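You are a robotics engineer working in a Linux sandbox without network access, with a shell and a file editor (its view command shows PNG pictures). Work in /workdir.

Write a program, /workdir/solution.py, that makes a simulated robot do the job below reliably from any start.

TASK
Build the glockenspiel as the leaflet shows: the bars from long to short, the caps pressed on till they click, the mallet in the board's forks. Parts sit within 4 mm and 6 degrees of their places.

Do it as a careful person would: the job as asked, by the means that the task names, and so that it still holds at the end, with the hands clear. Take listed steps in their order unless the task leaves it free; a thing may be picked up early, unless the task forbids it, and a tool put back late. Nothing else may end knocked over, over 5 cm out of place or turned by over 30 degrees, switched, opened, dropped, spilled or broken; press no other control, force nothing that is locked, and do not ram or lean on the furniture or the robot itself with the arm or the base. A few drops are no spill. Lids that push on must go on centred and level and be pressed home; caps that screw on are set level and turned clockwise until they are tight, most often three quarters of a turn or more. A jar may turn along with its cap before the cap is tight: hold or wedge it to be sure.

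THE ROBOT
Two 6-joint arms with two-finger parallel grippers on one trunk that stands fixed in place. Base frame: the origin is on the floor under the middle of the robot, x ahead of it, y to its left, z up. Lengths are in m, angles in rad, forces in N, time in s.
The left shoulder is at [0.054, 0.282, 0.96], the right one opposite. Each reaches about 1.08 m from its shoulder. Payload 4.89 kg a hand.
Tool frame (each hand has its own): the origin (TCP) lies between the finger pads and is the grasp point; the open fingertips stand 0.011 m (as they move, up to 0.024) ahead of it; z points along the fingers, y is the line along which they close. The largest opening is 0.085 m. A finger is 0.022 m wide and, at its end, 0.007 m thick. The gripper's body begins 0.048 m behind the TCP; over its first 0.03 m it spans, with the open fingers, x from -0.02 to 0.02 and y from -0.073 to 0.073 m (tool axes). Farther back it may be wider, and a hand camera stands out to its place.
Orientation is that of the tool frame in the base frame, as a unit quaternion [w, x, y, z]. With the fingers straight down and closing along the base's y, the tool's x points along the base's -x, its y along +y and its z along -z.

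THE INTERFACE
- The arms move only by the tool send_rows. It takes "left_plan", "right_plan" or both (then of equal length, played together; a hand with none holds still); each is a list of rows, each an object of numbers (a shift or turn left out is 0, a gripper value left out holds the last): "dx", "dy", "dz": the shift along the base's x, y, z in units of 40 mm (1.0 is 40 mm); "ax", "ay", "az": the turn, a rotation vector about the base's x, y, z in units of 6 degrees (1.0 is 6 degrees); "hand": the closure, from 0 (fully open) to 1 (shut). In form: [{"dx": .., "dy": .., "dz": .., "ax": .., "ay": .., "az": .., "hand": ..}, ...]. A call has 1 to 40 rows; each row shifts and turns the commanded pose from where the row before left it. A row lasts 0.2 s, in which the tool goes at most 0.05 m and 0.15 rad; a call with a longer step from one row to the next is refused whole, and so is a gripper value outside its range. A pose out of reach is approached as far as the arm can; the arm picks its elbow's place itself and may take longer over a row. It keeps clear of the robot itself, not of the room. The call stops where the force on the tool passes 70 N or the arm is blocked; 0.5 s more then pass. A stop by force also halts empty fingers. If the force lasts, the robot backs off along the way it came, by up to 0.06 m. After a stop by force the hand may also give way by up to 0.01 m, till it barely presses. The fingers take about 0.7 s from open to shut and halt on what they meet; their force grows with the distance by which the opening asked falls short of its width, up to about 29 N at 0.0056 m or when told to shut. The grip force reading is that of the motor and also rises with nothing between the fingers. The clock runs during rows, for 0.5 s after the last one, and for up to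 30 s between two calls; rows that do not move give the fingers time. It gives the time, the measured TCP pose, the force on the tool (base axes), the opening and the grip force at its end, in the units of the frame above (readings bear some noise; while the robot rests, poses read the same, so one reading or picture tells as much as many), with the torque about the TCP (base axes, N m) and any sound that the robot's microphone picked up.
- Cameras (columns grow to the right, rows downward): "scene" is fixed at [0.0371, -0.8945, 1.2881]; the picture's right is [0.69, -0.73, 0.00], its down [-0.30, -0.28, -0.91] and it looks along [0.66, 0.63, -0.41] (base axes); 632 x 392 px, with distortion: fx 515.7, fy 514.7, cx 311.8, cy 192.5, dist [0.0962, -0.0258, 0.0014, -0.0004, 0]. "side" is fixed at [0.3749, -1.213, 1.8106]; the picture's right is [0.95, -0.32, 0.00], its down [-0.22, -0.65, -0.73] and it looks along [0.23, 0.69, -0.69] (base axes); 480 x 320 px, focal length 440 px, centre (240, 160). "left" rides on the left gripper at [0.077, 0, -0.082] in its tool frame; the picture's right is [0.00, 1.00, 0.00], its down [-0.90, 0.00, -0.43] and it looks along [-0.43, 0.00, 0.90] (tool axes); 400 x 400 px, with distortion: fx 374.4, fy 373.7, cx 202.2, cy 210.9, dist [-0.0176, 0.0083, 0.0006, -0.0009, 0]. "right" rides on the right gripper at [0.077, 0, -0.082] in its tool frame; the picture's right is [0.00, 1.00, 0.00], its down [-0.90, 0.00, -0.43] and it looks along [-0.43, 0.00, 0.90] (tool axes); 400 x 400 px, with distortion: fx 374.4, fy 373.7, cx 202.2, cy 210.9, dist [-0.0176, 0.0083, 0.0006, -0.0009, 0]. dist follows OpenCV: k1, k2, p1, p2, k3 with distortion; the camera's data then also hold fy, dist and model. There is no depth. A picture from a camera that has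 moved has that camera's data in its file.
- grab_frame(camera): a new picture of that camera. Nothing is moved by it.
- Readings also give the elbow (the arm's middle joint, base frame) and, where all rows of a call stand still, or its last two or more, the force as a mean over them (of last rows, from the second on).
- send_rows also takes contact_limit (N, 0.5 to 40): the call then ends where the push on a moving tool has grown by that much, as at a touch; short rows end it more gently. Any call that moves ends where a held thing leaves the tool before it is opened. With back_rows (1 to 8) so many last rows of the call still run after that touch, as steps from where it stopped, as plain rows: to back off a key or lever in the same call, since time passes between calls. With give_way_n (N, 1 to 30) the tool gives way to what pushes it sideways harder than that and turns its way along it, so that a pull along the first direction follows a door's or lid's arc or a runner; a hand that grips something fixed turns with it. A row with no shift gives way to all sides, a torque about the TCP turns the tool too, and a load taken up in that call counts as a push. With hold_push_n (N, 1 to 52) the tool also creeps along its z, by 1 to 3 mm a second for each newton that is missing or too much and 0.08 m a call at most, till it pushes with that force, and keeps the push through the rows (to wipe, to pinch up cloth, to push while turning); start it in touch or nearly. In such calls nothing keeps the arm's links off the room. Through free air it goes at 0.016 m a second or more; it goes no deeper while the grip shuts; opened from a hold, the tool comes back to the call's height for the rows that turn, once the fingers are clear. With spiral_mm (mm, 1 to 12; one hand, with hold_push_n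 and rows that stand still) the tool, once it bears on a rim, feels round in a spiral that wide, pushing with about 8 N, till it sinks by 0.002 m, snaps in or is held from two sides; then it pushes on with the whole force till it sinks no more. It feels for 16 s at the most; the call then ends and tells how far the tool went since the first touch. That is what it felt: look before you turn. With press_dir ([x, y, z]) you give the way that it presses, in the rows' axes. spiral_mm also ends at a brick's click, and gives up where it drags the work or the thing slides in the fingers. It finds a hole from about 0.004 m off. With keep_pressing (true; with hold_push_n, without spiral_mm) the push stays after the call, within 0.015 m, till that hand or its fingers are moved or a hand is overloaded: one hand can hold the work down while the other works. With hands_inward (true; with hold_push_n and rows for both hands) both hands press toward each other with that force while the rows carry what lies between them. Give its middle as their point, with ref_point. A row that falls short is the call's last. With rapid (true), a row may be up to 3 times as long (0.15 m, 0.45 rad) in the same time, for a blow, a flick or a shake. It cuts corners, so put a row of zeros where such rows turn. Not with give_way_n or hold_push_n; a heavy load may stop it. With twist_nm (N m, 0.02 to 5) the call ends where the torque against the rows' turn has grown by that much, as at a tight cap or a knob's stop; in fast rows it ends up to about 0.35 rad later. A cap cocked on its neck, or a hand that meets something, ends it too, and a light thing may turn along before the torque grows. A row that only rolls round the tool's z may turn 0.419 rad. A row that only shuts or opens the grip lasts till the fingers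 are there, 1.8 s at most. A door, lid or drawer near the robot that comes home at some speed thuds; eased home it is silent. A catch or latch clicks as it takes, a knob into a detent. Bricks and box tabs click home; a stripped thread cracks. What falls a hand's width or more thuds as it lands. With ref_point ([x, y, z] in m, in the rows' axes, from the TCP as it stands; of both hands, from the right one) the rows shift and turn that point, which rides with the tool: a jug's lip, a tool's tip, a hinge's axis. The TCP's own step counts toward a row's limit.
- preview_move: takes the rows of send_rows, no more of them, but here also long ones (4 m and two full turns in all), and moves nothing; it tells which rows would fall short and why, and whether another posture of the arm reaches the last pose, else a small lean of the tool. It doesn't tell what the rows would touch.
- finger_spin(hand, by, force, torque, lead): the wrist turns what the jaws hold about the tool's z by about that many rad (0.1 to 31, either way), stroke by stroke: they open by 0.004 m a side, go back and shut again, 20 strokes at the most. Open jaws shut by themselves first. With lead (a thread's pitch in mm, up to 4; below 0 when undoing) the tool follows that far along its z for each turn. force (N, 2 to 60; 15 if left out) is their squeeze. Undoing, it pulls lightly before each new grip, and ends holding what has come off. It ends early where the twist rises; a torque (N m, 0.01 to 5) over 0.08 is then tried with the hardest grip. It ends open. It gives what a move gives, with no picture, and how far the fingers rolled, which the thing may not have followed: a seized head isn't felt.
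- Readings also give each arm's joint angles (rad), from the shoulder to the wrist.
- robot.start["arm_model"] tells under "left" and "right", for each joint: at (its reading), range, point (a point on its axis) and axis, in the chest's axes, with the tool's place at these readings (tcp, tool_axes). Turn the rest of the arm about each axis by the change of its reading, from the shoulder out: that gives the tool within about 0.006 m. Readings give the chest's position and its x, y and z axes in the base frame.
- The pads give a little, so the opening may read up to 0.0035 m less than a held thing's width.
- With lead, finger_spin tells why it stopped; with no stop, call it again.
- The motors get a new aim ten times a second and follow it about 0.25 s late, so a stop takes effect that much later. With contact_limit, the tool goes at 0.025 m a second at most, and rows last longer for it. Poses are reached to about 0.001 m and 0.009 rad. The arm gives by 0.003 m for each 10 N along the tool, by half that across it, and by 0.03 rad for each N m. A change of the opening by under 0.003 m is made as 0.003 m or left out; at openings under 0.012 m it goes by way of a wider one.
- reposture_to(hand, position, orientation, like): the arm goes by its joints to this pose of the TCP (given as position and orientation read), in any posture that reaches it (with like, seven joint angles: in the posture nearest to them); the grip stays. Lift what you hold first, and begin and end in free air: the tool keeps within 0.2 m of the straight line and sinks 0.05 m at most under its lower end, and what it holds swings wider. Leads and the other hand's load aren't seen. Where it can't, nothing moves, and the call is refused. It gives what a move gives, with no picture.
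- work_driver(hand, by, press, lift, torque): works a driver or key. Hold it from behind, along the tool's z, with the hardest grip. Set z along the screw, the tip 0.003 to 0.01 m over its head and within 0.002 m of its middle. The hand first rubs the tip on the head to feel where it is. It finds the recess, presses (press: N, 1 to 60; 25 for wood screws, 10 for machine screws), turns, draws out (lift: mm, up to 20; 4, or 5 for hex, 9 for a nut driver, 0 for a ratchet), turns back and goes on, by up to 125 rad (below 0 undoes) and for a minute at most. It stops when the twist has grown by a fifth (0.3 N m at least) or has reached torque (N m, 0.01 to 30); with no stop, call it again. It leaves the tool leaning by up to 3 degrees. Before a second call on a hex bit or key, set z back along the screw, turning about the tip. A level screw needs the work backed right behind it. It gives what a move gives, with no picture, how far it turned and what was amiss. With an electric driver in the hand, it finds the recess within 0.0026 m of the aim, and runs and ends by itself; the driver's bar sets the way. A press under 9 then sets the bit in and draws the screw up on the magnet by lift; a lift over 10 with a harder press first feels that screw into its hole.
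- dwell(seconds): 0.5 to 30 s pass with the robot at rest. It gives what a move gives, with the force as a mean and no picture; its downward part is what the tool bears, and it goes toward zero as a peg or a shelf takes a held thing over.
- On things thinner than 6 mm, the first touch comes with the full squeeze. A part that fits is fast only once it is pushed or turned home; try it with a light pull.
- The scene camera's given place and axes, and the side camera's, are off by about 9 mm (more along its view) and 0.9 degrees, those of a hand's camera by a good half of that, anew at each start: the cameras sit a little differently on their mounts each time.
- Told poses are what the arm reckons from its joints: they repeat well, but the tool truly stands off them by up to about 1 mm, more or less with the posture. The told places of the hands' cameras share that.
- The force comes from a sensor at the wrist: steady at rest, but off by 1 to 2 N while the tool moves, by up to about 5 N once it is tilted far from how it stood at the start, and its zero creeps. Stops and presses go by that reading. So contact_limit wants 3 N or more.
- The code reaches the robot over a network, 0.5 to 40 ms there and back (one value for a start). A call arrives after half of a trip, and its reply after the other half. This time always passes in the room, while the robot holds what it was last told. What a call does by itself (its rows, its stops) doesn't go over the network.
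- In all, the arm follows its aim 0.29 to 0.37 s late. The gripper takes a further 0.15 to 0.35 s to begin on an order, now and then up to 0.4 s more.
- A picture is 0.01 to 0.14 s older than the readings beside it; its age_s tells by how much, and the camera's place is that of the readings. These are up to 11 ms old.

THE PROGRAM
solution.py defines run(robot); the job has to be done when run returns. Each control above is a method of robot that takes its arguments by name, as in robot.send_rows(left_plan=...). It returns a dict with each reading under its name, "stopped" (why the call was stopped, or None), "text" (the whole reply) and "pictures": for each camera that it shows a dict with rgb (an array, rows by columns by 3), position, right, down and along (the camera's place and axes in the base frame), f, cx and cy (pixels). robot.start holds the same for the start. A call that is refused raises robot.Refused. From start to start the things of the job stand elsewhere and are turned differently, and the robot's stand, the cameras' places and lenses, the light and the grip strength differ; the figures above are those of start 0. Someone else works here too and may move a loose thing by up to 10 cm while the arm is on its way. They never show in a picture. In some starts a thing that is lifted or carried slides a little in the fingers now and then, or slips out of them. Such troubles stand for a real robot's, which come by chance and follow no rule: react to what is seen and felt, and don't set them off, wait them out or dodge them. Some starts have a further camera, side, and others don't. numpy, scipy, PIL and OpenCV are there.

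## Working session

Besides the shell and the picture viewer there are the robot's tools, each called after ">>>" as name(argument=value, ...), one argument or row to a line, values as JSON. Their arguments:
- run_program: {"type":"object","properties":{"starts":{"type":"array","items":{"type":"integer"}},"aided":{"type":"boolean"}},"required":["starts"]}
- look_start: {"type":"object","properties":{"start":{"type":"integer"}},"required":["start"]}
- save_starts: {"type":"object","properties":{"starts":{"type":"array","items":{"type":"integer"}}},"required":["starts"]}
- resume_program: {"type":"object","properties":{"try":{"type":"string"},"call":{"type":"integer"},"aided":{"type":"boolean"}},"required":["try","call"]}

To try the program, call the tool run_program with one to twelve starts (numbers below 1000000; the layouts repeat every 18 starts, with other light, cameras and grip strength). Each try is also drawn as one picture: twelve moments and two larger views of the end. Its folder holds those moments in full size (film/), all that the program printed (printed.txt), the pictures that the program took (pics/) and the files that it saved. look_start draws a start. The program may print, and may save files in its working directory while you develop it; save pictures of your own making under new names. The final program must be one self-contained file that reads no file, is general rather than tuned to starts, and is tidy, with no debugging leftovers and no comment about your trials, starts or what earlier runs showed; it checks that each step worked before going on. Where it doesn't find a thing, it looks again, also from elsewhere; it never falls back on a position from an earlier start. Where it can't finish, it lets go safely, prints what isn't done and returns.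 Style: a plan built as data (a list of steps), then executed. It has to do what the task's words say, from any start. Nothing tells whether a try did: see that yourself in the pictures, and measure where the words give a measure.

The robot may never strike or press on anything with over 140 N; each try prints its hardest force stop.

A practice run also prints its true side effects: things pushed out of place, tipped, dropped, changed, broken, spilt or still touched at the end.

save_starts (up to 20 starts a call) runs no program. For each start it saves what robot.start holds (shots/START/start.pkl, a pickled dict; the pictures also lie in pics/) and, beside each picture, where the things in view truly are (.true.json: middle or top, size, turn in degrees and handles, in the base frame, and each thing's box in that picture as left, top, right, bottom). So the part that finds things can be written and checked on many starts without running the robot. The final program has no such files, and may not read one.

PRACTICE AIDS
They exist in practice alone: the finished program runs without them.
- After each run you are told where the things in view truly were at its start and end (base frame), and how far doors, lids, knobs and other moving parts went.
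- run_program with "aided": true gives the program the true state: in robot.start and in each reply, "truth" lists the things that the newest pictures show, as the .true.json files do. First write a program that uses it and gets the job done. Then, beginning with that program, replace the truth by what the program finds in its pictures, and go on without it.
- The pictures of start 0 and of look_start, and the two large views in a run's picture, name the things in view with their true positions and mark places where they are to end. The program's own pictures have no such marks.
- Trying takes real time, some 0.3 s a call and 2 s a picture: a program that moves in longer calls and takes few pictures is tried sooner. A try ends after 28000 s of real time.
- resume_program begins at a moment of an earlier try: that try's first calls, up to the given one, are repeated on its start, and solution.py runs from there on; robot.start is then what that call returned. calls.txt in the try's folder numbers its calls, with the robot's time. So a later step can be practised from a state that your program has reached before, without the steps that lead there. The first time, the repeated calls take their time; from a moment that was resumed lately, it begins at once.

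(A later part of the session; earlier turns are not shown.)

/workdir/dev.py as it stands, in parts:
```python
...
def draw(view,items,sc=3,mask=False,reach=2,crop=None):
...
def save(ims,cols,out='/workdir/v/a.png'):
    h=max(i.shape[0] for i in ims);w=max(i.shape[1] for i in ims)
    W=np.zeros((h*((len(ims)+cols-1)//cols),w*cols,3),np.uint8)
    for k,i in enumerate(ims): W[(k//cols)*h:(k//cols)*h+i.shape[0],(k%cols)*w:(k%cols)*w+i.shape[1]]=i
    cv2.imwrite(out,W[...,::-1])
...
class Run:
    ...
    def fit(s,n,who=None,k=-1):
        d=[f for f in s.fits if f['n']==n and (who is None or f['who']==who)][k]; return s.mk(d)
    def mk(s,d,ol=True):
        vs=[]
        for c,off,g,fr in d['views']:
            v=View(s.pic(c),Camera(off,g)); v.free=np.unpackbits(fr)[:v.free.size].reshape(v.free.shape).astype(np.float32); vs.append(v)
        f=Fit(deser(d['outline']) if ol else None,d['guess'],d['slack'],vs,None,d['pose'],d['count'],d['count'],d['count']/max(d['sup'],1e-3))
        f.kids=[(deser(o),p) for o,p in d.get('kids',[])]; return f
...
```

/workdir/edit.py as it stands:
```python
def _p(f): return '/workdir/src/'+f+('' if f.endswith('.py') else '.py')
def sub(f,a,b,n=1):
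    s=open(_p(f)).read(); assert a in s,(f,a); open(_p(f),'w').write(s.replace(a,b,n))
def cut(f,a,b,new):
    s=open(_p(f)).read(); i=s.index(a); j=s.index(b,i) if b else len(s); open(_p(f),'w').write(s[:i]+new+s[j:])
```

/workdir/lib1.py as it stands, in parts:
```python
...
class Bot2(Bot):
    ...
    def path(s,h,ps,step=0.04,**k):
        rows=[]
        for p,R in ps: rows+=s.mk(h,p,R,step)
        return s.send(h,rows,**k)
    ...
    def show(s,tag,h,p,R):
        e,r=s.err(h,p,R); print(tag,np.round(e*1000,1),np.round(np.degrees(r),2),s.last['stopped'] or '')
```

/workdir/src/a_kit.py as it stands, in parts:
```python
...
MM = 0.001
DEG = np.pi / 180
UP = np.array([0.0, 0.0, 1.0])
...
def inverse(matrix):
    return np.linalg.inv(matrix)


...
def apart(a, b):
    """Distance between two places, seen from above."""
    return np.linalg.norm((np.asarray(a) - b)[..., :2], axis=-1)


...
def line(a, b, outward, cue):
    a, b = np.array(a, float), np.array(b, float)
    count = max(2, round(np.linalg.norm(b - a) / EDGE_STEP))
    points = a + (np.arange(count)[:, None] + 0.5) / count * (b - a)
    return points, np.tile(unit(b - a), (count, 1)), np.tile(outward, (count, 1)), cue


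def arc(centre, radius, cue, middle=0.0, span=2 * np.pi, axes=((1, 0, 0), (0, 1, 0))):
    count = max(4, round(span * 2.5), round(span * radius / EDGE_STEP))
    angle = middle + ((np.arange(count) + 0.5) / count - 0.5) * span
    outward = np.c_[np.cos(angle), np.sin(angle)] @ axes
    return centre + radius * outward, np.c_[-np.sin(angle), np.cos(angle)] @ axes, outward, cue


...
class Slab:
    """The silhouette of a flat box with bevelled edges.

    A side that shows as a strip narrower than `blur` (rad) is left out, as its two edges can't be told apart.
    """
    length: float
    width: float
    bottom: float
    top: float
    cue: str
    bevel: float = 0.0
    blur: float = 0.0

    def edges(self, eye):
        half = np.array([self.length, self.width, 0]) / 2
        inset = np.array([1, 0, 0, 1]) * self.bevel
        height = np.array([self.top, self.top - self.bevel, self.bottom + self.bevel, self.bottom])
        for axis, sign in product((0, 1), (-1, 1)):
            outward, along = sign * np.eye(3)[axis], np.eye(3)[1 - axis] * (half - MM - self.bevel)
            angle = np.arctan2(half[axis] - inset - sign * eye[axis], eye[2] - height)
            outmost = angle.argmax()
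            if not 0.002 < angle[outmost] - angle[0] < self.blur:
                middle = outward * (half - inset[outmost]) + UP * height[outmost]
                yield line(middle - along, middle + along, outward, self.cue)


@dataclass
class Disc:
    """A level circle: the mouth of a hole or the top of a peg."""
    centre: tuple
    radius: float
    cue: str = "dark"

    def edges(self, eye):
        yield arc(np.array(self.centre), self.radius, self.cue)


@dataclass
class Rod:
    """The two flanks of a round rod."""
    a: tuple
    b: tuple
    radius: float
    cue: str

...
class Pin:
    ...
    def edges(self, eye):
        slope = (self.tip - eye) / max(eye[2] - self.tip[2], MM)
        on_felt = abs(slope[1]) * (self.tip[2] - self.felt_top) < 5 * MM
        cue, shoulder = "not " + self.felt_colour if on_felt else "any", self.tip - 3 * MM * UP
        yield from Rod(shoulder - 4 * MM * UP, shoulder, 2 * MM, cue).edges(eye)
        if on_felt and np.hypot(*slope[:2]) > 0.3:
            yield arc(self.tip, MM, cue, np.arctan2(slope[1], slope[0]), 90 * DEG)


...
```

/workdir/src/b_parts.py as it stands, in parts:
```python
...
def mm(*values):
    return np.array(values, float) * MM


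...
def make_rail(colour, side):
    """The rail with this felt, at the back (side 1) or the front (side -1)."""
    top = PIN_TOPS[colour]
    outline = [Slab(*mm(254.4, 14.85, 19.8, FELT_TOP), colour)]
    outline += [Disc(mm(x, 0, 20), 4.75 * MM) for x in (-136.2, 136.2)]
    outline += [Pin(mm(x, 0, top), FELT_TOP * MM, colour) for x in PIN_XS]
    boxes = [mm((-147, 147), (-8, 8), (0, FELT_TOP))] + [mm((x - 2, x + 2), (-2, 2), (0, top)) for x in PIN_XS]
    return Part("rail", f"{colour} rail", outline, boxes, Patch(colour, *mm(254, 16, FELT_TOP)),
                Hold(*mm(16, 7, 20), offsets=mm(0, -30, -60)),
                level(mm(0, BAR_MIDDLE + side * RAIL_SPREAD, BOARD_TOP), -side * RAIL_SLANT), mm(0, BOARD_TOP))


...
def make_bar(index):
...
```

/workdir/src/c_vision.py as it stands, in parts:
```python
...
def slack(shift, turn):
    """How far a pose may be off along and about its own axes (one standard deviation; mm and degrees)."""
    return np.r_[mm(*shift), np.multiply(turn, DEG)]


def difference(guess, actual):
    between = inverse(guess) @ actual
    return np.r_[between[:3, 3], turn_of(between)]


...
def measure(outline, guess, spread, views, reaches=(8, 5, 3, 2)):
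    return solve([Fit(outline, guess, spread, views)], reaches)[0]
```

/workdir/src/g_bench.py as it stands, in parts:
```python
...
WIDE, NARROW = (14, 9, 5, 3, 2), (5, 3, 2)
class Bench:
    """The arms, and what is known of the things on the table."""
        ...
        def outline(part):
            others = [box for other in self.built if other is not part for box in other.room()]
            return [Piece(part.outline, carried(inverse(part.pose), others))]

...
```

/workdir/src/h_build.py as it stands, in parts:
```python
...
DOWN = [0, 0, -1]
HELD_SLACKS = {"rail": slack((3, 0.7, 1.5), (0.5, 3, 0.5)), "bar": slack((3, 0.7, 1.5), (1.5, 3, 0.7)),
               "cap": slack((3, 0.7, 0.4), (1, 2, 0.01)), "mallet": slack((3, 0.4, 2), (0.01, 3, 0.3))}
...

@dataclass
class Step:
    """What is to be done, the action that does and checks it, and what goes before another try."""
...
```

View /workdir/v/a.png

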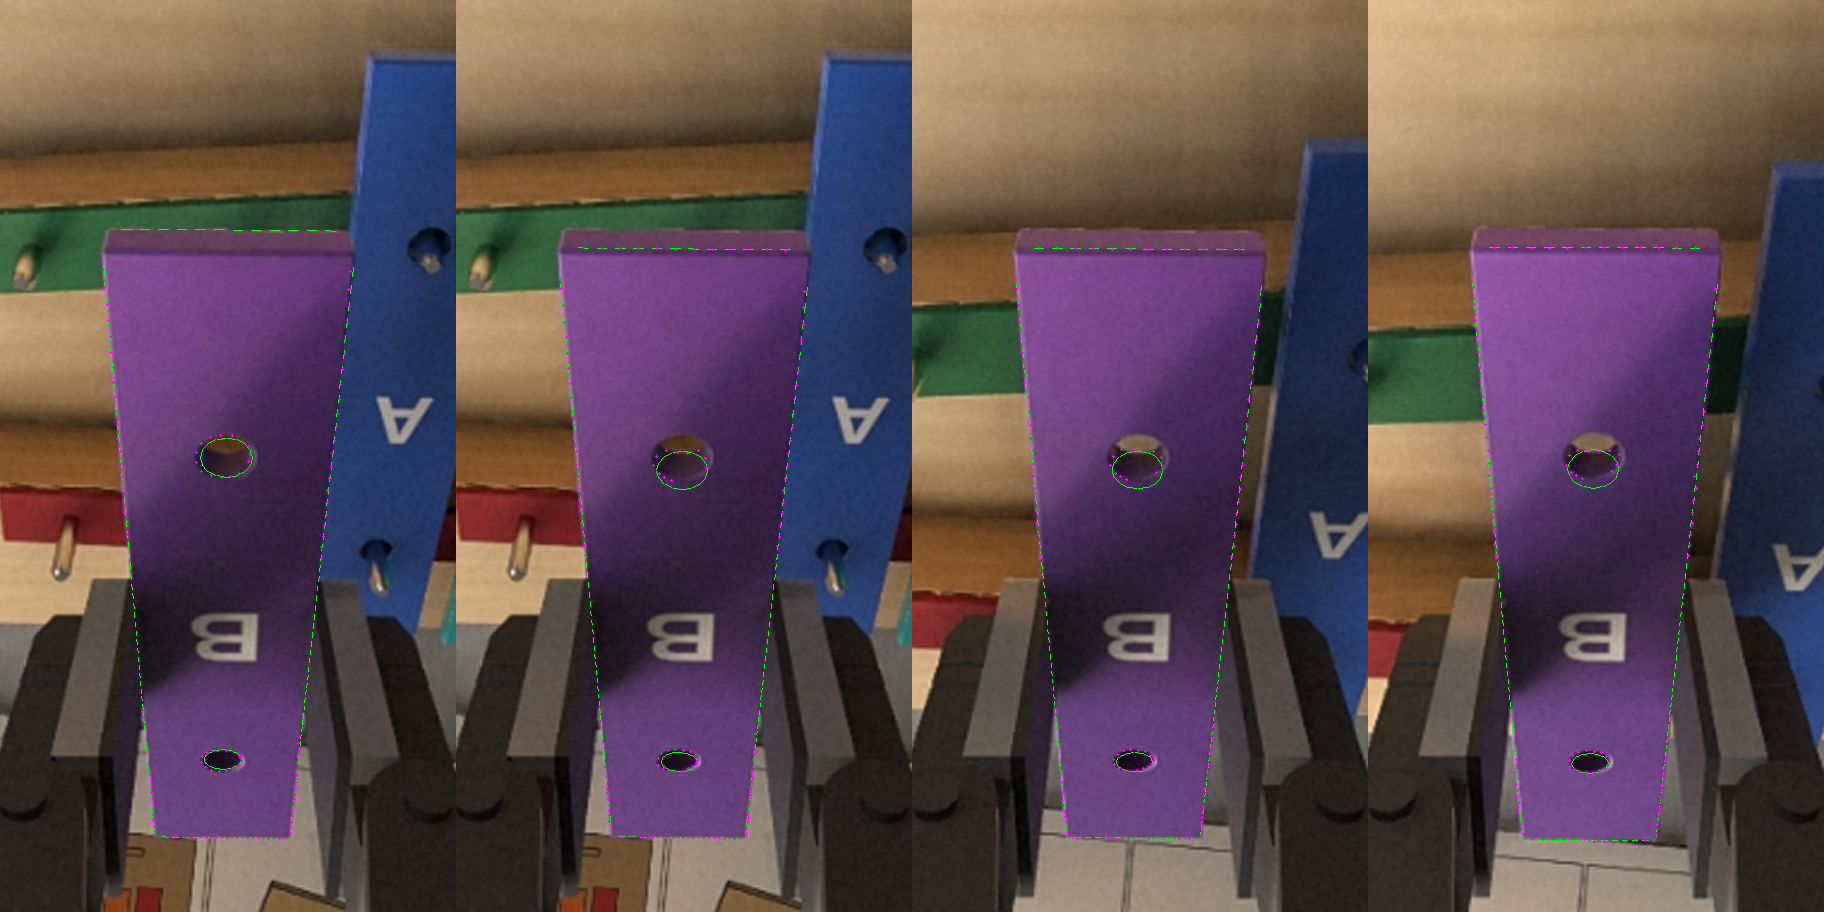

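```bash
cd /workdir; cat > theld.py <<'E'
from dev import *
B=Bench.__new__(Bench); parts={p.name:p for p in [make_rail('red',1),make_rail('green',-1)]+[make_bar(i) for i in range(8)]}
tot=[]
for name in sys.argv[1:]:
    R=Run(name); groups={}; last=None; out=[]
    for d in R.fits:
        if d['who']=='confirm': last=(d['name'],d['n'])
        if d['who']=='see_held' and d['name'] in parts: groups.setdefault(last,{}).setdefault(d['n'],d)
    for (nm,n0),ds in groups.items():
        p=parts[nm]; held=None; H=[]; S=[]
        for n,d in ds.items():
            v=R.mk(d,False).views[0]; cam=v.told
            guess=d['guess'] if held is None else cam@held
            f=max((measure(p.outline,guess,HELD_SLACKS[p.kind],[v],r) for r in (NARROW,(24,*WIDE))),key=lambda f:f.found)
            held=inverse(cam)@f.pose; H.append(held); S.append(f.support)
        D=np.array([difference(H[0],h) for h in H]); sp=np.ptp(D[:,:3],axis=0)*1000; tot.append(np.r_[sp,min(S)])
        if sp[0]>0.9 or sp[1]>0.9 or min(S)<0.75: out.append('%s#%d %s %.2f'%(nm,n0,sp.round(1),min(S)))
    print(name,*out,sep=' | ')
tot=np.array(tot); print(len(tot),'mean',tot.mean(0).round(3),'p90',np.percentile(tot,90,axis=0).round(2))
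E
RUNS="018_start3 018_start5 018_start12 018_start14 020_start27 020_start30 020_start53 020_start6 020_start8"; python3 theld.py $RUNS; python3 - <<'E'
from edit import *
cut('a_kit','''            outmost = angle.argmax()''','''@dataclass
class Rod''','''            outmost = angle.argmax()
            strip = angle[outmost] - angle[0]
            if strip < 0.002 or not self.blur:
                edges = {outmost: self.cue}
            else:
                edges = {0: "any", outmost: "any"} if strip > self.blur else {}
            for edge, cue in edges.items():
                middle = outward * (half - inset[edge]) + UP * height[edge]
                yield line(middle - along, middle + along, outward, cue)


@dataclass
class Hole:
    """The mouth of an upright hole. Its far wall is dark; past its near rim anything may show."""
    centre: np.ndarray
    radius: float

    def edges(self, eye):
        near = np.arctan2(*(eye - self.centre)[1::-1])
        yield arc(self.centre, self.radius, "dark", near + np.pi, np.pi)
        yield arc(self.centre, self.radius, "any", near, np.pi)


''')
sub('b_parts','Disc(','Hole(',5)
sub('a_kit','''    A side that shows as a strip narrower than `blur` (rad) is left out, as its two edges can't be told apart.
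''','''    With `blur` (rad), its sides are shiny and take on other colours. Where one shows, both its edges count,
    or neither if they lie closer together than that.
''')
E
cat >> dev.py <<'E'
@dataclass
class Disc:
    centre: tuple
    radius: float
    cue: str = "dark"
    def edges(self, eye): yield arc(np.array(self.centre), self.radius, self.cue)
E
python3 theld.py $RUNS
```

```text
018_start3 | green bar#158 [1.4 0.1 0.4] 0.80
018_start5 | red rail#60 [1.2 0.2 0.7] 0.99 | red bar#103 [0.9 0.  0.2] 0.92 | green bar#158 [1.7 0.1 0.5] 0.84 | teal bar#174 [1.7 0.1 0.4] 0.87 | blue bar#199 [1.7 0.1 0.4] 0.89 | pink bar#236 [2.8 0.3 1.4] 0.79
018_start12
018_start14 | red rail#60 [0.9 0.1 0.4] 0.99
020_start27 | red rail#60 [2.2 0.2 1.4] 0.97 | red bar#151 [1.  0.3 0.5] 0.92 | orange bar#175 [0.2 0.2 0.2] 0.73
020_start30 | red rail#60 [1.1 0.3 0.4] 0.99 | red bar#97 [1.1 0.1 0.5] 0.86
020_start53 | red rail#61 [2.  0.1 1.2] 0.99 | green rail#87 [1.2 0.1 1. ] 1.00 | green rail#154 [1.  0.1 0.9] 1.00 | yellow bar#229 [1.1 0.  0.5] 0.91 | green bar#250 [1.8 0.1 0.6] 0.83 | teal bar#273 [1.4 0.2 0.4] 0.94 | purple bar#310 [2.1 0.2 0.6] 0.86 | purple bar#371 [2.6 0.2 0.8] 0.84
020_start6
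020_start8 | green bar#168 [1.6 0.1 0.6] 0.83 | teal bar#185 [1.5 0.  0.4] 0.85 | blue bar#209 [1.6 0.1 0.5] 0.84 | purple bar#234 [2.  0.2 0.5] 0.86 | pink bar#296 [2.3 0.2 0.8] 0.81
94 mean [0.707 0.111 0.443 0.919] p90 [1.72 0.18 0.81 0.99]
018_start3
018_start5 | red rail#60 [1.2 0.2 0.7] 0.99
018_start12
018_start14 | red rail#60 [0.9 0.1 0.4] 0.99
020_start27 | red rail#60 [2.2 0.2 1.4] 0.97 | red bar#151 [0.9 0.2 0.3] 0.93 | orange bar#175 [1.  0.3 0.2] 0.75 | green bar#221 [1.  0.1 0.4] 0.92
020_start30 | red rail#60 [1.1 0.3 0.4] 0.99
020_start53 | red rail#61 [2.  0.1 1.2] 0.99 | green rail#87 [1.2 0.1 1. ] 1.00 | green rail#154 [1.  0.1 0.9] 1.00
020_start6
020_start8
94 mean [0.474 0.11  0.395 0.947] p90 [0.9  0.18 0.8  0.99]
```

```bash
cd /workdir; awk '/STEP fit the green rail/,/TROUBLE/' runs/020_start53/log.txt | grep -v "candidates\|look_at\|travel\|settle" | uniq -w 40 | cut -c1-150 | head -24; awk '/STEP fit the red rail/,/STEP fit the green/' runs/020_start27/log.txt | grep -v "candidates\|look_at\|travel\|settle" | uniq -w 40| cut -c1-150 | head -30; grep camera runs/020_start53/log.txt runs/020_start27/log.txt | grep -v STEP
```

```text
STEP fit the green rail after #85
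plan green rail (831.1 216.2 719.4|y39.2 t0.0) left lean 5 cant -0 x -1 open 32 turns 0 0 0.1s
  fit confirm green rail [87] (832.1 215.9 718.3|y39.3 t0.0) d (0.59 -0.89 0.07|-0.00 -0.04 0.03) sup 0.97 n271
   #88 pick l n1  t161 [831.7 215.5 780.3] F [0.1, 0.0, 0.9] w32.0   
   #89 pick l n1 {'contact_limit': 5.0} t163 [830.9 215.  750.2] F [0.1, 0.1, 0.2] w32.0   
   #90 pick l n1  t164 [831.  215.1 750.2] F [0.1, 0.3, 0.5] w16.0   
  fit see_held green rail [91] (831.2 214.7 719.7|y39.2 t0.6) d (-1.41 -0.32 1.40|0.09 0.68 -0.10) sup 1.00 n113
  fit see_held green rail [94] (529.5 532.0 849.9|y-34.5 t0.6) d (-2.42 0.38 0.44|-0.07 0.57 -0.02) sup 1.00 n113
  track 2 [94] (660.8 466.4 718.3|y-37.8 t0.0) d (-0.56 0.40 0.07|0.01 0.03 0.08) sup 0.94
  fit see_held green rail [99] (649.3 451.0 749.8|y-34.3 t0.3) d (0.37 0.24 -0.20|-0.05 -0.36 0.06) sup 1.00 n115
  track 2 [94, 99] (660.8 466.4 718.4|y-37.8 t0.0) d (-0.00 0.00 0.25|0.01 -0.02 0.02) sup 0.93
   #100 lower l n1 {'contact_limit': 5.0} t180 [649.6 450.5 772.7] F [-0.7, 0.8, -1.5] w16.0 the force on the tool changed   
  fit see_held green rail [101] (648.7 451.1 743.0|y-34.4 t0.3) d (0.64 -0.11 0.55|0.05 0.25 -0.06) sup 1.00 n114
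  fit see_held green rail [104] (529.1 533.0 851.4|y-34.4 t0.4) d (-0.78 0.04 0.47|-0.02 0.43 0.04) sup 1.00 n113
  track 2 [104] (661.2 466.4 718.5|y-37.8 t0.0) d (0.40 0.19 0.30|0.02 0.04 0.01) sup 0.95
  fit see_held green rail [108] (649.7 450.4 749.3|y-34.4 t0.4) d (0.41 0.10 -0.53|-0.01 -0.22 -0.03) sup 1.00 n114
  track 2 [104, 108] (661.2 466.3 718.6|y-37.8 t0.0) d (-0.02 -0.06 0.45|0.01 0.01 -0.02) sup 0.92
   #109 lower l n1 {'contact_limit': 5.0} t191 [649.9 449.5 773.6] F [-1.8, 0.5, 0.3] w16.0 the force on the tool changed   
  fit see_held green rail [110] (648.8 450.3 743.7|y-34.5 t0.7) d (0.05 -0.25 -0.07|0.06 0.34 0.05) sup 1.00 n112
  fit see_held green rail [113] (529.1 533.1 851.6|y-34.4 t0.7) d (-0.37 0.07 0.67|-0.02 0.31 0.06) sup 1.00 n114
  track 2 [113] (661.5 465.8 718.6|y-37.7 t0.1) d (0.65 -0.20 0.39|0.02 0.06 0.05) sup 0.96
  fit see_held green rail [118] (649.7 450.3 749.8|y-34.4 t0.5) d (0.01 0.39 -0.54|-0.06 -0.12 -0.06) sup 1.00 n120
  track 2 [113, 118] (661.6 465.8 718.8|y-37.7 t0.0) d (0.00 0.06 0.58|0.03 -0.01 0.05) sup 0.94
   #119 lower l n1 {'contact_limit': 5.0} t203 [650.1 449.8 773. ] F [-0.2, 0.4, -1.1] w16.0 the force on the tool changed   
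STEP fit the red rail after #57
plan red rail (860.7 -215.9 720.3|y172.2 t0.0) right lean 5 cant -0 x -1 open 32 turns 180 180 0.1s
  fit confirm red rail [60] (861.0 -216.3 720.0|y-7.8 t0.0) d (0.38 -0.35 0.20|0.00 -0.03 0.05) sup 0.95 n261
   #61 pick r n1  t124 [ 860.3 -216.5  781.7] F [-0.4, 0.4, 0.3] w31.6   
   #62 pick r n1 {'contact_limit': 5.0} t126 [ 859.5 -215.9  751.7] F [-0.1, -0.1, 0.4] w31.6   
   #63 pick r n1  t128 [ 859.6 -215.9  751.9] F [0.0, 0.7, 1.9] w16.0   
  fit see_held red rail [64] (859.2 -217.2 720.9|y-7.4 t0.7) d (-1.61 -1.10 0.91|0.14 0.73 0.35) sup 0.98 n117
  fit see_held red rail [64] (859.4 -217.2 720.8|y-7.4 t0.7) d (-1.46 -1.09 0.81|0.19 0.70 0.34) sup 0.99 n118
  fit see_held red rail [67] (738.8 -77.5 852.7|y1.2 t1.1) d (-1.72 -0.10 0.90|-0.03 0.93 -0.12) sup 0.98 n119
  track 1 [67] (875.9 -17.4 719.7|y-174.9 t0.0) d (0.05 -0.51 -0.05|0.01 0.00 0.01) sup 0.65
  fit see_held red rail [75] (882.2 -72.3 750.6|y1.9 t0.7) d (1.38 0.34 -0.23|0.03 -0.80 0.27) sup 0.98 n117
  track 1 [67, 75] (875.9 -17.6 719.9|y-174.9 t0.0) d (0.04 0.17 0.11|0.01 0.01 -0.01) sup 0.64
  fit see_held red rail [82] (879.9 -72.1 751.1|y1.7 t0.4) d (-0.58 -0.28 0.02|0.05 0.16 0.03) sup 0.98 n116
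  fit see_held red rail [82] (880.0 -72.1 751.1|y1.7 t0.4) d (-0.52 -0.28 -0.02|0.06 0.16 0.04) sup 0.98 n116
  track 1 [67, 82] (875.9 -17.6 719.9|y-174.9 t0.0) d (0.01 0.08 0.14|0.00 0.01 0.01) sup 0.62
  fit see_held red rail [84] (881.2 -72.7 751.8|y1.7 t0.1) d (0.11 0.05 0.39|0.08 0.04 -0.12) sup 0.98 n116
  track 1 [67, 84] (875.9 -17.8 720.1|y-175.0 t0.0) d (0.03 0.18 0.27|0.01 0.02 -0.04) sup 0.63
   #85 lower r n1 {'contact_limit': 5.0} t155 [881.6 -71.3 776.8] F [-2.0, -0.7, 3.9] w16.0 the force on the tool changed   
  fit see_held red rail [86] (881.2 -72.5 746.4|y1.7 t0.8) d (0.00 0.28 -0.35|-0.11 0.68 0.01) sup 0.99 n119
  fit see_held red rail [89] (735.7 -76.9 852.0|y1.6 t0.5) d (-0.87 0.02 0.36|-0.06 0.66 -0.03) sup 0.98 n117
  track 1 [89] (876.2 -17.0 719.8|y-174.9 t0.0) d (-0.34 -0.83 0.03|-0.00 -0.00 0.05) sup 0.65
  fit see_held red rail [97] (881.8 -72.1 751.1|y1.9 t0.6) d (0.80 -0.15 -0.39|0.06 -0.54 0.09) sup 0.97 n117
  fit see_held red rail [97] (881.9 -72.1 751.1|y1.9 t0.6) d (0.82 -0.15 -0.40|0.06 -0.54 0.09) sup 0.97 n117
  track 1 [89, 97] (876.1 -17.5 720.1|y-174.9 t0.0) d (0.09 0.48 0.35|-0.00 0.01 -0.01) sup 0.61
  fit see_held red rail [100] (880.6 -72.7 752.3|y1.8 t0.3) d (-0.03 0.15 -0.07|0.05 0.13 0.03) sup 0.98 n118
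  track 1 [89, 100] (876.1 -17.1 720.1|y-175.2 t0.1) d (-0.00 -0.33 0.26|0.02 0.05 -0.29) sup 0.66
  fit see_held red rail [103] (880.7 -72.8 752.0|y1.4 t0.2) d (0.13 -0.21 0.20|0.04 0.04 -0.02) sup 0.98 n117
  track 1 [89, 103] (876.1 -17.6 720.2|y-174.9 t0.0) d (0.02 0.43 0.39|-0.01 0.01 0.30) sup 0.62
   #107 lower r n1 {'contact_limit': 5.0} t181 [880.3 -70.9 775.1] F [0.0, -0.2, -1.0] w16.0 the force on the tool changed   
  fit see_held red rail [108] (880.3 -72.2 744.4|y1.9 t0.8) d (0.00 0.18 -0.46|-0.09 0.38 -0.01) sup 0.98 n119
runs/020_start53/log.txt:  camera (-1.95 -1.93 -5.39|-0.21 0.38 -0.41) [0.9450171 0.9929079 1.0699588]
runs/020_start53/log.txt:  camera (-4.69 -0.25 1.06|0.22 -0.05 0.03) [1.0083945  0.97587717 1.015625  ]
runs/020_start27/log.txt:  camera (-2.95 1.10 7.42|0.22 -0.26 -0.13) [0.99825484 1.0036631  0.9983499 ]
runs/020_start27/log.txt:  camera (1.85 -3.55 -6.13|0.11 -0.38 -0.40) [0.9456522 1.0057143 1.0550964]
```

```bash
cd /workdir; cat > /tmp/t3.py <<'E'
import sys; sys.path.insert(0,'/workdir')
from dev import *
ims=[]
for name,n in (('020_start53',94),('020_start53',99),('020_start53',101),('020_start27',67),('020_start27',84)):
    R=Run(name); f=R.fit(n,'see_held',0); v=f.views[0]; items=[(f.outline,f.pose)]
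    try:
        t=R.fit(n,'track'); items+=[(t.outline,t.pose)]+t.kids
    except IndexError: pass
    ims.append(draw(v,items,sc=2.4,crop=(120,0,280,400)))
save(ims,5)
E
python3 /tmp/t3.py
```

```text
(no output)
```

View /workdir/v/a.png

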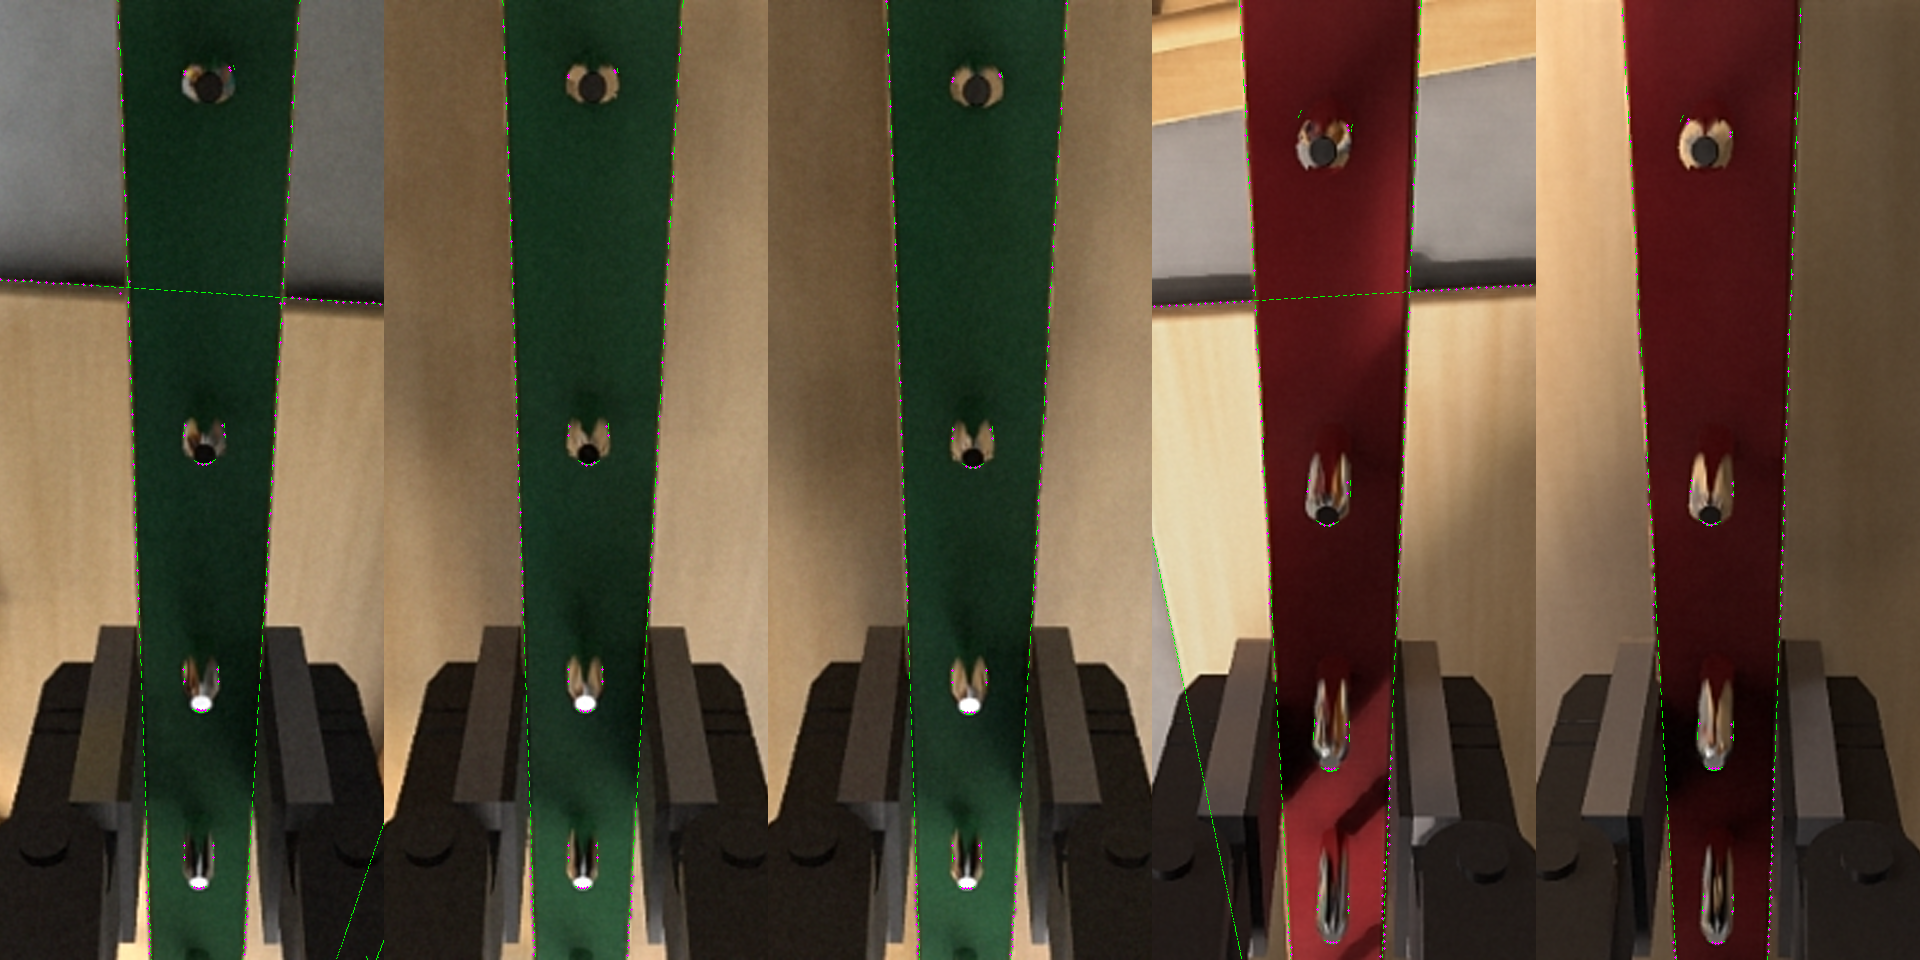

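```bash
cd /workdir; cat > trail.py <<'E'
from dev import *
parts={p.name:p for p in [make_rail('red',1),make_rail('green',-1)]}
cases=[]
for name in "016_start1 016_start2 016_start4 018_start3 018_start5 018_start9 018_start12 018_start14 018_start17 020_start27 020_start30 020_start53 020_start6 020_start8".split():
    R=Run(name); groups={}; last=None
    for d in R.fits:
        if d['who']=='confirm': last=(d['name'],d['n'])
        if d['who']=='see_held' and d['name'] in parts: groups.setdefault(last,{}).setdefault(d['n'],d)
    for (nm,n0),ds in groups.items():
        ds=list(ds.values())[:4]; cases.append((name[9:],nm,ds[0]['guess'],[R.mk(d,False).views[0] for d in ds]))
def test(parts,slk,verbose=False):
    M=[];Sp=[]
    for name,nm,g0,views in cases:
        p=parts[nm]; h0=held=inverse(views[0].told)@g0; D=[]
        for v in views:
            f=max((measure(p.outline,v.told@held,slk,[v],r) for r in (NARROW,(24,*WIDE))),key=lambda f:f.found)
            held=inverse(v.told)@f.pose; D.append(difference(h0,held)/np.r_[[MM]*3,[DEG]*3])
        D=np.array(D); M.append(D.mean(0)); Sp.append(np.ptp(D,axis=0))
        if verbose: print(name,nm,D[:,0].round(1),D[:,2].round(1),D[:,4].round(1))
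    M=np.array(M); print('mean',M.mean(0).round(2),'sd',M.std(0).round(2),'spread',np.mean(Sp,0).round(2),'max x',np.abs(M[:,0]).max().round(1))
if __name__=='__main__': test(parts,HELD_SLACKS['rail'],len(sys.argv)>1)
E
python3 trail.py; python3 - <<'E'
from edit import *
sub('a_kit','''        if on_felt and np.hypot(*slope[:2]) > 0.3:
            yield arc(self.tip, MM, cue, np.arctan2(slope[1], slope[0]), 90 * DEG)
''','''        if on_felt:
            rim = (self.tip, MM) if np.hypot(*slope[:2]) > 0.33 else (shoulder, 2 * MM)
            yield arc(*rim, cue, np.arctan2(slope[1], slope[0]), 90 * DEG)
''')
E
python3 trail.py v
```

```text
mean [-1.19  0.1   0.99  0.09  0.45  0.06] sd [0.44 0.77 0.53 0.14 0.28 0.17] spread [0.75 0.13 0.52 0.17 0.47 0.1 ] max x 2.3
1 red rail [-1.4 -1.3 -0.6 -0.7] [1.2 1.1 0.9 0.8] [0.8 0.7 0.2 0.3]
1 green rail [-0.9 -1.2 -1.1 -0.8] [1.  1.2 1.1 0.9] [0.4 0.6 0.5 0.3]
2 red rail [-1.  -1.5 -1.4 -1.4] [0.9 1.2 1.2 1.2] [0.1 0.3 0.3 0.3]
2 green rail [-0.9 -1.  -1.1 -0.9] [1.  1.1 1.1 1. ] [0.3 0.4 0.5 0.3]
4 red rail [-1.2 -1.8 -1.1 -1.1] [0.8 1.1 0.8 0.8] [0.4 0.8 0.3 0.4]
4 green rail [-1.1 -1.6 -1.3 -1.1] [0.9 1.3 1.1 1. ] [0.2 0.6 0.4 0.3]
3 red rail [-0.7 -0.6 -0.9 -0.7] [-0.1 -0.   0.2  0.6] [ 0.5  0.3  0.3 -0. ]
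3 green rail [-1.2 -1.1 -1.  -0.9] [1.1 1.  1.  1. ] [0.4 0.4 0.4 0.3]
5 red rail [-1.3 -2.4 -1.5 -1.2] [1.2 1.9 1.4 1.3] [0.6 1.3 0.6 0.5]
5 green rail [-1.  -1.6 -1.5 -1.1] [1.2 1.7 1.5 1.3] [0.4 0.9 0.8 0.5]
9 red rail [-1.2 -1.9 -1.8 -1.8] [ 0.6 -1.5 -1.6 -1.5] [0.2 0.6 0.6 0.6]
9 green rail [-0.9 -1.1 -1.  -0.8] [0.8 0.8 0.7 0.7] [0.1 0.4 0.3 0. ]
12 red rail [-1.3 -1.1 -0.9 -0.9] [1.5 1.3 1.3 1.3] [0.4 0.5 0.2 0.3]
12 green rail [-0.4 -1.1 -1.  -0.8] [0.7 1.1 1.1 0.9] [-0.2  0.3  0.2 -0.1]
14 red rail [-1.7 -1.4 -1.7 -1.2] [0.6 0.7 0.6 0.5] [0.9 0.5 0.8 0.2]
14 green rail [-0.6 -1.1 -0.7 -0.6] [0.7 0.7 0.7 0.9] [0.2 0.5 0.3 0.1]
17 red rail [-1.  -1.4 -1.4 -1. ] [1.3 1.6 1.5 1.3] [ 0.1  0.4  0.5 -0. ]
17 green rail [-0.8 -1.  -1.2 -1. ] [1.  1.1 1.4 1.2] [0.  0.7 0.3 0.2]
27 red rail [-1.5 -3.  -1.8 -1.8] [0.8 1.8 1.1 1.1] [0.7 1.5 0.8 0.9]
27 green rail [-1.3 -1.6 -1.4 -1.3] [0.9 0.9 0.8 0.7] [0.6 0.7 0.6 0.7]
30 red rail [-1.2 -0.9 -0.5 -0.1] [0.7 0.6 0.5 0.3] [0.7 0.4 0.2 0.1]
30 green rail [-0.2 -0.6 -0.3 -0.1] [0.5 0.8 0.7 0.6] [-0.2  0.2 -0.  -0.3]
53 red rail [-0.3 -1.8 -1.7 -1.6] [1.2 2.  1.9 1.9] [0.  1.  0.9 0.9]
53 green rail [-1.8 -2.2 -1.9 -1.9] [1.7 2.1 1.9 1.9] [0.7 1.1 0.9 1.2]
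53 green rail [-1.7 -2.1 -1.9 -1.9] [1.7 2.1 2.  2. ] [0.8 1.1 0.8 1. ]
6 red rail [-1.  -1.4 -1.2 -1.3] [0.4 0.6 0.5 0.6] [0.4 0.6 0.5 0.5]
6 green rail [-1.1 -1.5 -1.4 -1.3] [1.  1.  0.9 0.9] [0.1 0.6 0.5 0.6]
8 red rail [-1.  -0.5 -0.8 -0.6] [1.2 1.1 0.9 0.8] [ 0.2 -0.2 -0.1 -0.2]
8 green rail [-1.  -1.5 -1.1 -1. ] [1.  1.4 1.1 1.1] [0.4 0.7 0.5 0.5]
mean [-1.19  0.11  0.99  0.1   0.44  0.06] sd [0.39 0.77 0.55 0.15 0.27 0.17] spread [0.6  0.13 0.44 0.17 0.45 0.1 ] max x 2.0
```

```bash
cd /workdir; cat > /tmp/t4.py <<'E'
import sys; sys.path.insert(0,'/workdir')
from trail import *
for w,dt,slk in ((15.0,0,None),(15.05,0,None),(15.0,0.3,None),(15.0,-0.3,None),(15.0,0,slack((3,.7,.5),(.5,3,.5))),(15.0,0,slack((3,.7,.5),(.5,.5,.5))),(15.0,0,slack((1,.7,.3),(.5,.3,.5)))):
    P={p.name:p for p in [make_rail('red',1),make_rail('green',-1)]}
    for p in P.values():
        p.outline[0].width=w*MM
        for s in p.outline[3:]: s.tip=s.tip+dt*MM*UP
    print(w,dt,end=' '); test(P,HELD_SLACKS['rail'] if slk is None else slk)
E
python3 /tmp/t4.py
```

```text
15.0 0 mean [-0.68  0.11  0.71  0.11  0.11  0.06] sd [0.41 0.79 0.54 0.14 0.27 0.17] spread [0.63 0.15 0.44 0.17 0.44 0.1 ] max x 1.5
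15.05 0 mean [-0.47  0.11  0.62  0.12 -0.02  0.05] sd [0.43 0.79 0.54 0.15 0.28 0.17] spread [0.7  0.16 0.46 0.18 0.46 0.1 ] max x 1.3
15.0 0.3 mean [-0.87  0.11  0.52  0.11  0.24  0.06] sd [0.4  0.78 0.54 0.14 0.26 0.17] spread [0.64 0.15 0.44 0.16 0.45 0.1 ] max x 1.7
15.0 -0.3 mean [-0.47  0.11  0.91  0.11 -0.03  0.06] sd [0.41 0.8  0.54 0.17 0.28 0.17] spread [0.7  0.17 0.49 0.2  0.46 0.1 ] max x 1.3
15.0 0 mean [-0.63  0.11  0.64  0.11  0.12  0.06] sd [0.38 0.79 0.49 0.14 0.25 0.17] spread [0.71 0.15 0.49 0.18 0.48 0.1 ] max x 1.4
15.0 0 mean [-0.62  0.11  0.64  0.11  0.1   0.06] sd [0.35 0.79 0.48 0.14 0.22 0.17] spread [0.6  0.15 0.47 0.18 0.34 0.1 ] max x 1.4
15.0 0 mean [-0.5   0.1   0.52  0.1   0.07  0.06] sd [0.28 0.79 0.31 0.14 0.19 0.17] spread [0.54 0.14 0.46 0.16 0.24 0.09] max x 1.1
```

```bash
cd /workdir; python3 - <<'E'
from edit import *
sub('b_parts','mm(254.4, 14.85,','mm(254.4, 15.05,')
sub('h_build','"rail": slack((3, 0.7, 1.5), (0.5, 3, 0.5))','"rail": slack((2, 0.7, 0.7), (0.5, 1.5, 0.5))')
E
awk '/STEP fit the pink bar/,/TROUBLE/' runs/020_start8/log.txt | grep -v "candidates\|look_at\|settle" | uniq -w 40 | cut -c1-170 | head -24; echo; awk '/STEP fit the cap 1/,/STEP press cap 1/' runs/020_start6/log.txt | grep -v "candidates\|look_at\|settle\|travel . n[0-9]*  t.*5.1   $" | uniq -w 40 | cut -c1-190 | head -70
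```

```text
STEP fit the pink bar after #260
plan pink bar (706.7 325.1 731.5|y1.3 t0.0) left lean 15 cant -0 x -3 open 41 turns 0 0 0.1s
   #261 travel l n11  t367 [704.7 325.  807.1] F [0.0, 0.0, -0.3] w41.2   
  fit confirm pink bar [262] (707.6 324.2 730.6|y1.3 t0.0) d (0.87 -0.91 -0.03|0.00 0.01 0.00) sup 0.97 n150
   #263 pick l n1  t368 [704.8 323.8 785. ] F [-0.5, 0.3, 0.3] w41.2   
   #264 pick l n1 {'contact_limit': 5.0} t370 [705.7 324.3 754.8] F [0.2, 0.1, 0.5] w41.2   
   #265 pick l n1  t371 [705.7 324.3 754.9] F [0.0, -0.4, 0.3] w24.8   
  fit see_held pink bar [266] (707.7 323.4 730.9|y1.2 t0.2) d (0.07 -0.81 0.38|0.21 -0.05 -0.12) sup 0.99 n113
   #267 travel l n3  t373 [705.2 324.4 806.6] F [-0.1, -0.1, -0.4] w0.0 the held thing left the tool;   
   #268 travel l n19  t377 [853.3 -46.2 824.8] F [0.2, 0.0, -0.2] w0.0   
TROUBLE #268 the pink bar isn't in the hand

STEP fit the cap 1 after #261
plan cap 1 (892.9 -124.0 719.4|y0.0 t0.0) right lean 25 cant -0 x -5 open 29 turns 0 135 0.3s
   #262 travel l n19  t386 [ 434.7  477.  1129.7] F [0.3, -0.5, 0.4] w85.2   
   #263 travel r n19  t390 [ 886.4 -124.   807. ] F [-0.6, -0.1, -0.1] w28.8   
  fit confirm cap 1 [264] (893.1 -125.3 719.4|y0.0 t0.0) d (0.20 -1.23 -0.02|0.00 -0.00 -0.00) sup 1.00 n30
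   #265 pick r n1  t392 [ 887.8 -125.7  779. ] F [-0.3, 0.7, 0.1] w28.8   
   #266 pick r n1 {'contact_limit': 5.0} t393 [ 888.2 -125.7  748.1] F [-0.4, 0.2, 0.0] w28.8   
   #267 pick r n1  t395 [ 888.2 -125.8  748.1] F [-0.6, 0.4, 0.3] w12.8   
  fit see_held cap 1 [268] (892.6 -125.4 719.4|y0.0 t0.5) d (-0.44 -0.12 0.03|0.03 -0.46 0.00) sup 0.66 n8
  fit see_held cap 1 [268] (892.6 -125.3 719.4|y0.0 t0.7) d (-0.43 -0.07 0.07|0.05 -0.65 0.00) sup 0.69 n9
   #269 travel r n4  t396 [ 888.2 -125.5  810.4] F [-0.8, 0.1, -0.4] w12.8   
   #270 travel r n15  t398 [877.9 -46.8 816.2] F [-0.7, 0.0, 0.0] w0.0 the held thing left the tool;   
TROUBLE #270 the right arm didn't get through (stopped in row 4 (right hand): the held thing left the tool; the commanded pose is now the measured one)
   #271 travel r n19  t402 [ 438.  -453.3 1129.3] F [0.1, -0.1, 0.3] w84.8   
   #272 travel l n13  t405 [660.3  76.8 999.7] F [0.3, -0.7, 0.6] w85.2   
   #274 travel l n5  t407 [ 748.7  121.1 1032.4] F [-0.1, -0.6, 0.5] w85.2   
   #276 travel l n7  t409 [ 796.7  317.2 1031.2] F [-0.2, -0.3, 0.5] w85.2   
   #278 travel l n7  t411 [ 803.6  514.3 1032. ] F [0.4, -0.8, 0.4] w85.2   
   #280 travel l n7  t414 [ 626.8  530.1 1036.7] F [0.6, -0.6, 0.7] w85.2   
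   #282 travel l n9  t416 [ 648.4  278.2 1036.7] F [0.3, -0.2, 0.4] w85.2   
   #284 travel l n9  t419 [ 435.3  477.9 1130. ] F [0.2, -0.6, 0.4] w85.2   
   #285 travel r n15  t422 [665.3  22.9 999. ] F [0.2, -0.5, 0.6] w84.8   
   #287 travel r n5  t424 [ 758.5   -5.5 1031.7] F [0.0, -0.1, 0.3] w84.8   
   #289 travel r n7  t426 [ 836.1 -192.6 1031. ] F [-0.1, 0.4, 0.3] w84.8   
   #291 travel r n7  t428 [ 871.4 -388.  1030.4] F [-0.3, 0.1, 0.4] w84.8   
   #293 travel r n7  t430 [ 702.  -431.3 1036.9] F [0.0, 0.2, 0.1] w84.8   
   #295 travel r n9  t433 [ 681.1 -176.3 1036.2] F [-0.3, -0.3, 0.3] w84.8   
  track 11 [288, 286, 273, 275] (788.6 60.8 718.8|y-92.3 t0.1) d (0.32 0.25 -0.59|0.07 0.11 0.17) sup 0.90
plan cap 1 (944.2 -74.9 719.4|y-0.0 t0.0) right lean 25 cant -0 x -5 open 29 turns 15 135 0.3s
   #297 travel r n11  t440 [939.  -76.2 807. ] F [-0.8, 0.3, 0.1] w29.2   
  fit confirm cap 1 [298] (944.5 -75.7 719.4|y15.0 t0.0) d (0.13 -0.86 0.00|-0.00 -0.00 -0.03) sup 0.88 n26
   #299 pick r n1  t441 [939.4 -77.2 779.6] F [-0.8, 0.2, 0.2] w29.2   
   #300 pick r n1 {'contact_limit': 5.0} t443 [939.5 -77.2 748.8] F [-1.0, 0.2, 0.2] w29.2   
   #301 pick r n1  t444 [939.4 -77.2 748.8] F [-1.0, 0.3, 0.3] w12.8   
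  fit see_held cap 1 [302] (945.1 -75.5 719.4|y15.0 t0.1) d (0.55 -0.01 0.00|0.01 0.07 -0.00) sup 0.76 n9
   #303 travel r n4  t446 [939.1 -77.1 811.3] F [-0.6, 0.0, -0.3] w12.8   
   #304 travel r n13  t449 [851.6 165.4 833.8] F [-1.0, 0.1, 0.2] w12.8   
  fit see_held cap 1 [305] (856.2 169.7 804.4|y43.0 t0.5) d (0.29 -0.13 0.04|0.04 -0.39 0.00) sup 0.92 n11
  track 11 [305] (789.1 59.7 719.3|y-92.1 t0.1) d (1.10 0.54 -0.06|0.04 -0.04 0.13) sup 0.95
  fit see_held cap 1 [307] (854.9 168.4 777.5|y42.5 t0.2) d (-0.21 -0.09 0.00|0.03 -0.26 -0.00) sup 0.92 n11
  track 11 [305, 307] (788.8 60.0 718.8|y-92.2 t0.1) d (-0.26 -0.26 -0.54|-0.04 -0.06 -0.07) sup 0.89
   #308 lower r n1 {'contact_limit': 5.0} t452 [851.  164.4 795.8] F [-1.1, 0.4, 1.2] w12.8 the force on the tool changed   
   #309 lower r n6 {'hold_push_n': 12.0, 'press_dir': [0, 0, -1], 'spiral_mm': 4} t458 [854.5 158.4 789.8] F [-1.9, -0.3, 1.9] w12.8 it sank and bears again, or is {'the right tool went sinc
   #310 release r n1  t460 [854.9 158.5 788.9] F [-1.1, 0.0, 0.5] w20.0   
   #311 release r n4  t461 [854.8 158.5 839.1] F [-1.0, 0.0, 0.3] w20.0   
  track 12 [312] (789.1 59.8 719.0|y-92.5 t0.1) d (0.17 0.28 -0.42|-0.00 -0.13 -0.30) sup 0.73
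  seated cap 1 [312] (1.98 3.84 0.88|-0.52 0.20 -0.00) sup 0.36 n10
   #313 travel r n7  t464 [836.  101.2 918. ] F [-0.7, 0.1, 0.3] w85.2   
   #315 travel r n7  t466 [767.3 101.9 893.5] F [-0.7, 0.2, 0.7] w85.2   
   #317 travel r n7  t468 [771.6 176.9 911.3] F [-0.9, 0.2, -0.3] w85.2   
  track 12 [312, 314, 316, 318] (788.8 60.2 719.2|y-92.1 t0.2) d (-0.38 -0.33 -0.18|0.04 -0.16 0.41) sup 0.86
  seated cap 1 [312, 314, 316, 318] (4.81 6.20 1.97|-0.44 0.36 -0.00) sup 0.60 n70
TROUBLE #318 the cap 1 doesn't sit right
   #319 travel r n21  t474 [ 437.3 -452.4 1129.2] F [0.0, 0.3, 0.4] w85.2   
   #320 travel l n13  t477 [ 661.    77.1 1000.2] F [-0.1, -0.4, 0.5] w85.2   
   #322 travel l n5  t479 [ 749.5  119.5 1032.8] F [-0.5, -1.0, 0.2] w85.2   
   #324 travel l n7  t481 [ 798.   316.1 1031. ] F [0.3, -0.9, 0.6] w85.2   
   #326 travel l n7  t483 [ 803.7  513.7 1031.1] F [0.3, -0.6, 0.4] w85.2   
   #328 travel l n7  t486 [ 628.4  529.3 1037.4] F [0.6, -0.9, 0.8] w85.2   
   #330 travel l n9  t488 [ 648.7  276.7 1036.5] F [0.0, -0.8, 0.3] w85.2   
   #332 travel l n9  t491 [ 434.9  477.7 1129.9] F [0.2, -0.9, 0.7] w85.2   
   #333 travel r n15  t494 [666.   20.5 998.8] F [0.2, -0.4, 0.6] w85.2   
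   #335 travel r n5  t496 [ 757.9   -6.2 1030.3] F [-0.1, 0.0, 0.3] w85.2   
   #337 travel r n7  t498 [ 836.4 -194.  1030.9] F [-0.2, 0.5, 0.6] w85.2   
   #339 travel r n7  t500 [ 871.4 -388.9 1031. ] F [0.2, 0.2, 0.3] w85.2   
   #341 travel r n7  t503 [ 701.3 -431.1 1036.4] F [0.5, 0.0, 0.3] w85.2   
   #343 travel r n9  t505 [ 681.6 -177.7 1036.6] F [0.0, -0.3, 0.4] w85.2   
  track 11 [336, 334, 323, 321] (788.7 61.0 718.7|y-92.3 t0.0) d (-0.79 -0.07 -0.64|0.01 0.04 -0.20) sup 0.87
plan cap 1 (638.6 -57.7 719.4|y0.0 t0.0) left lean 5 cant -0 x -1 open 29 turns 330 75 0.2s
   #345 travel r n11  t512 [ 437.7 -452.6 1129.7] F [-0.1, 0.1, 0.3] w85.2   
```

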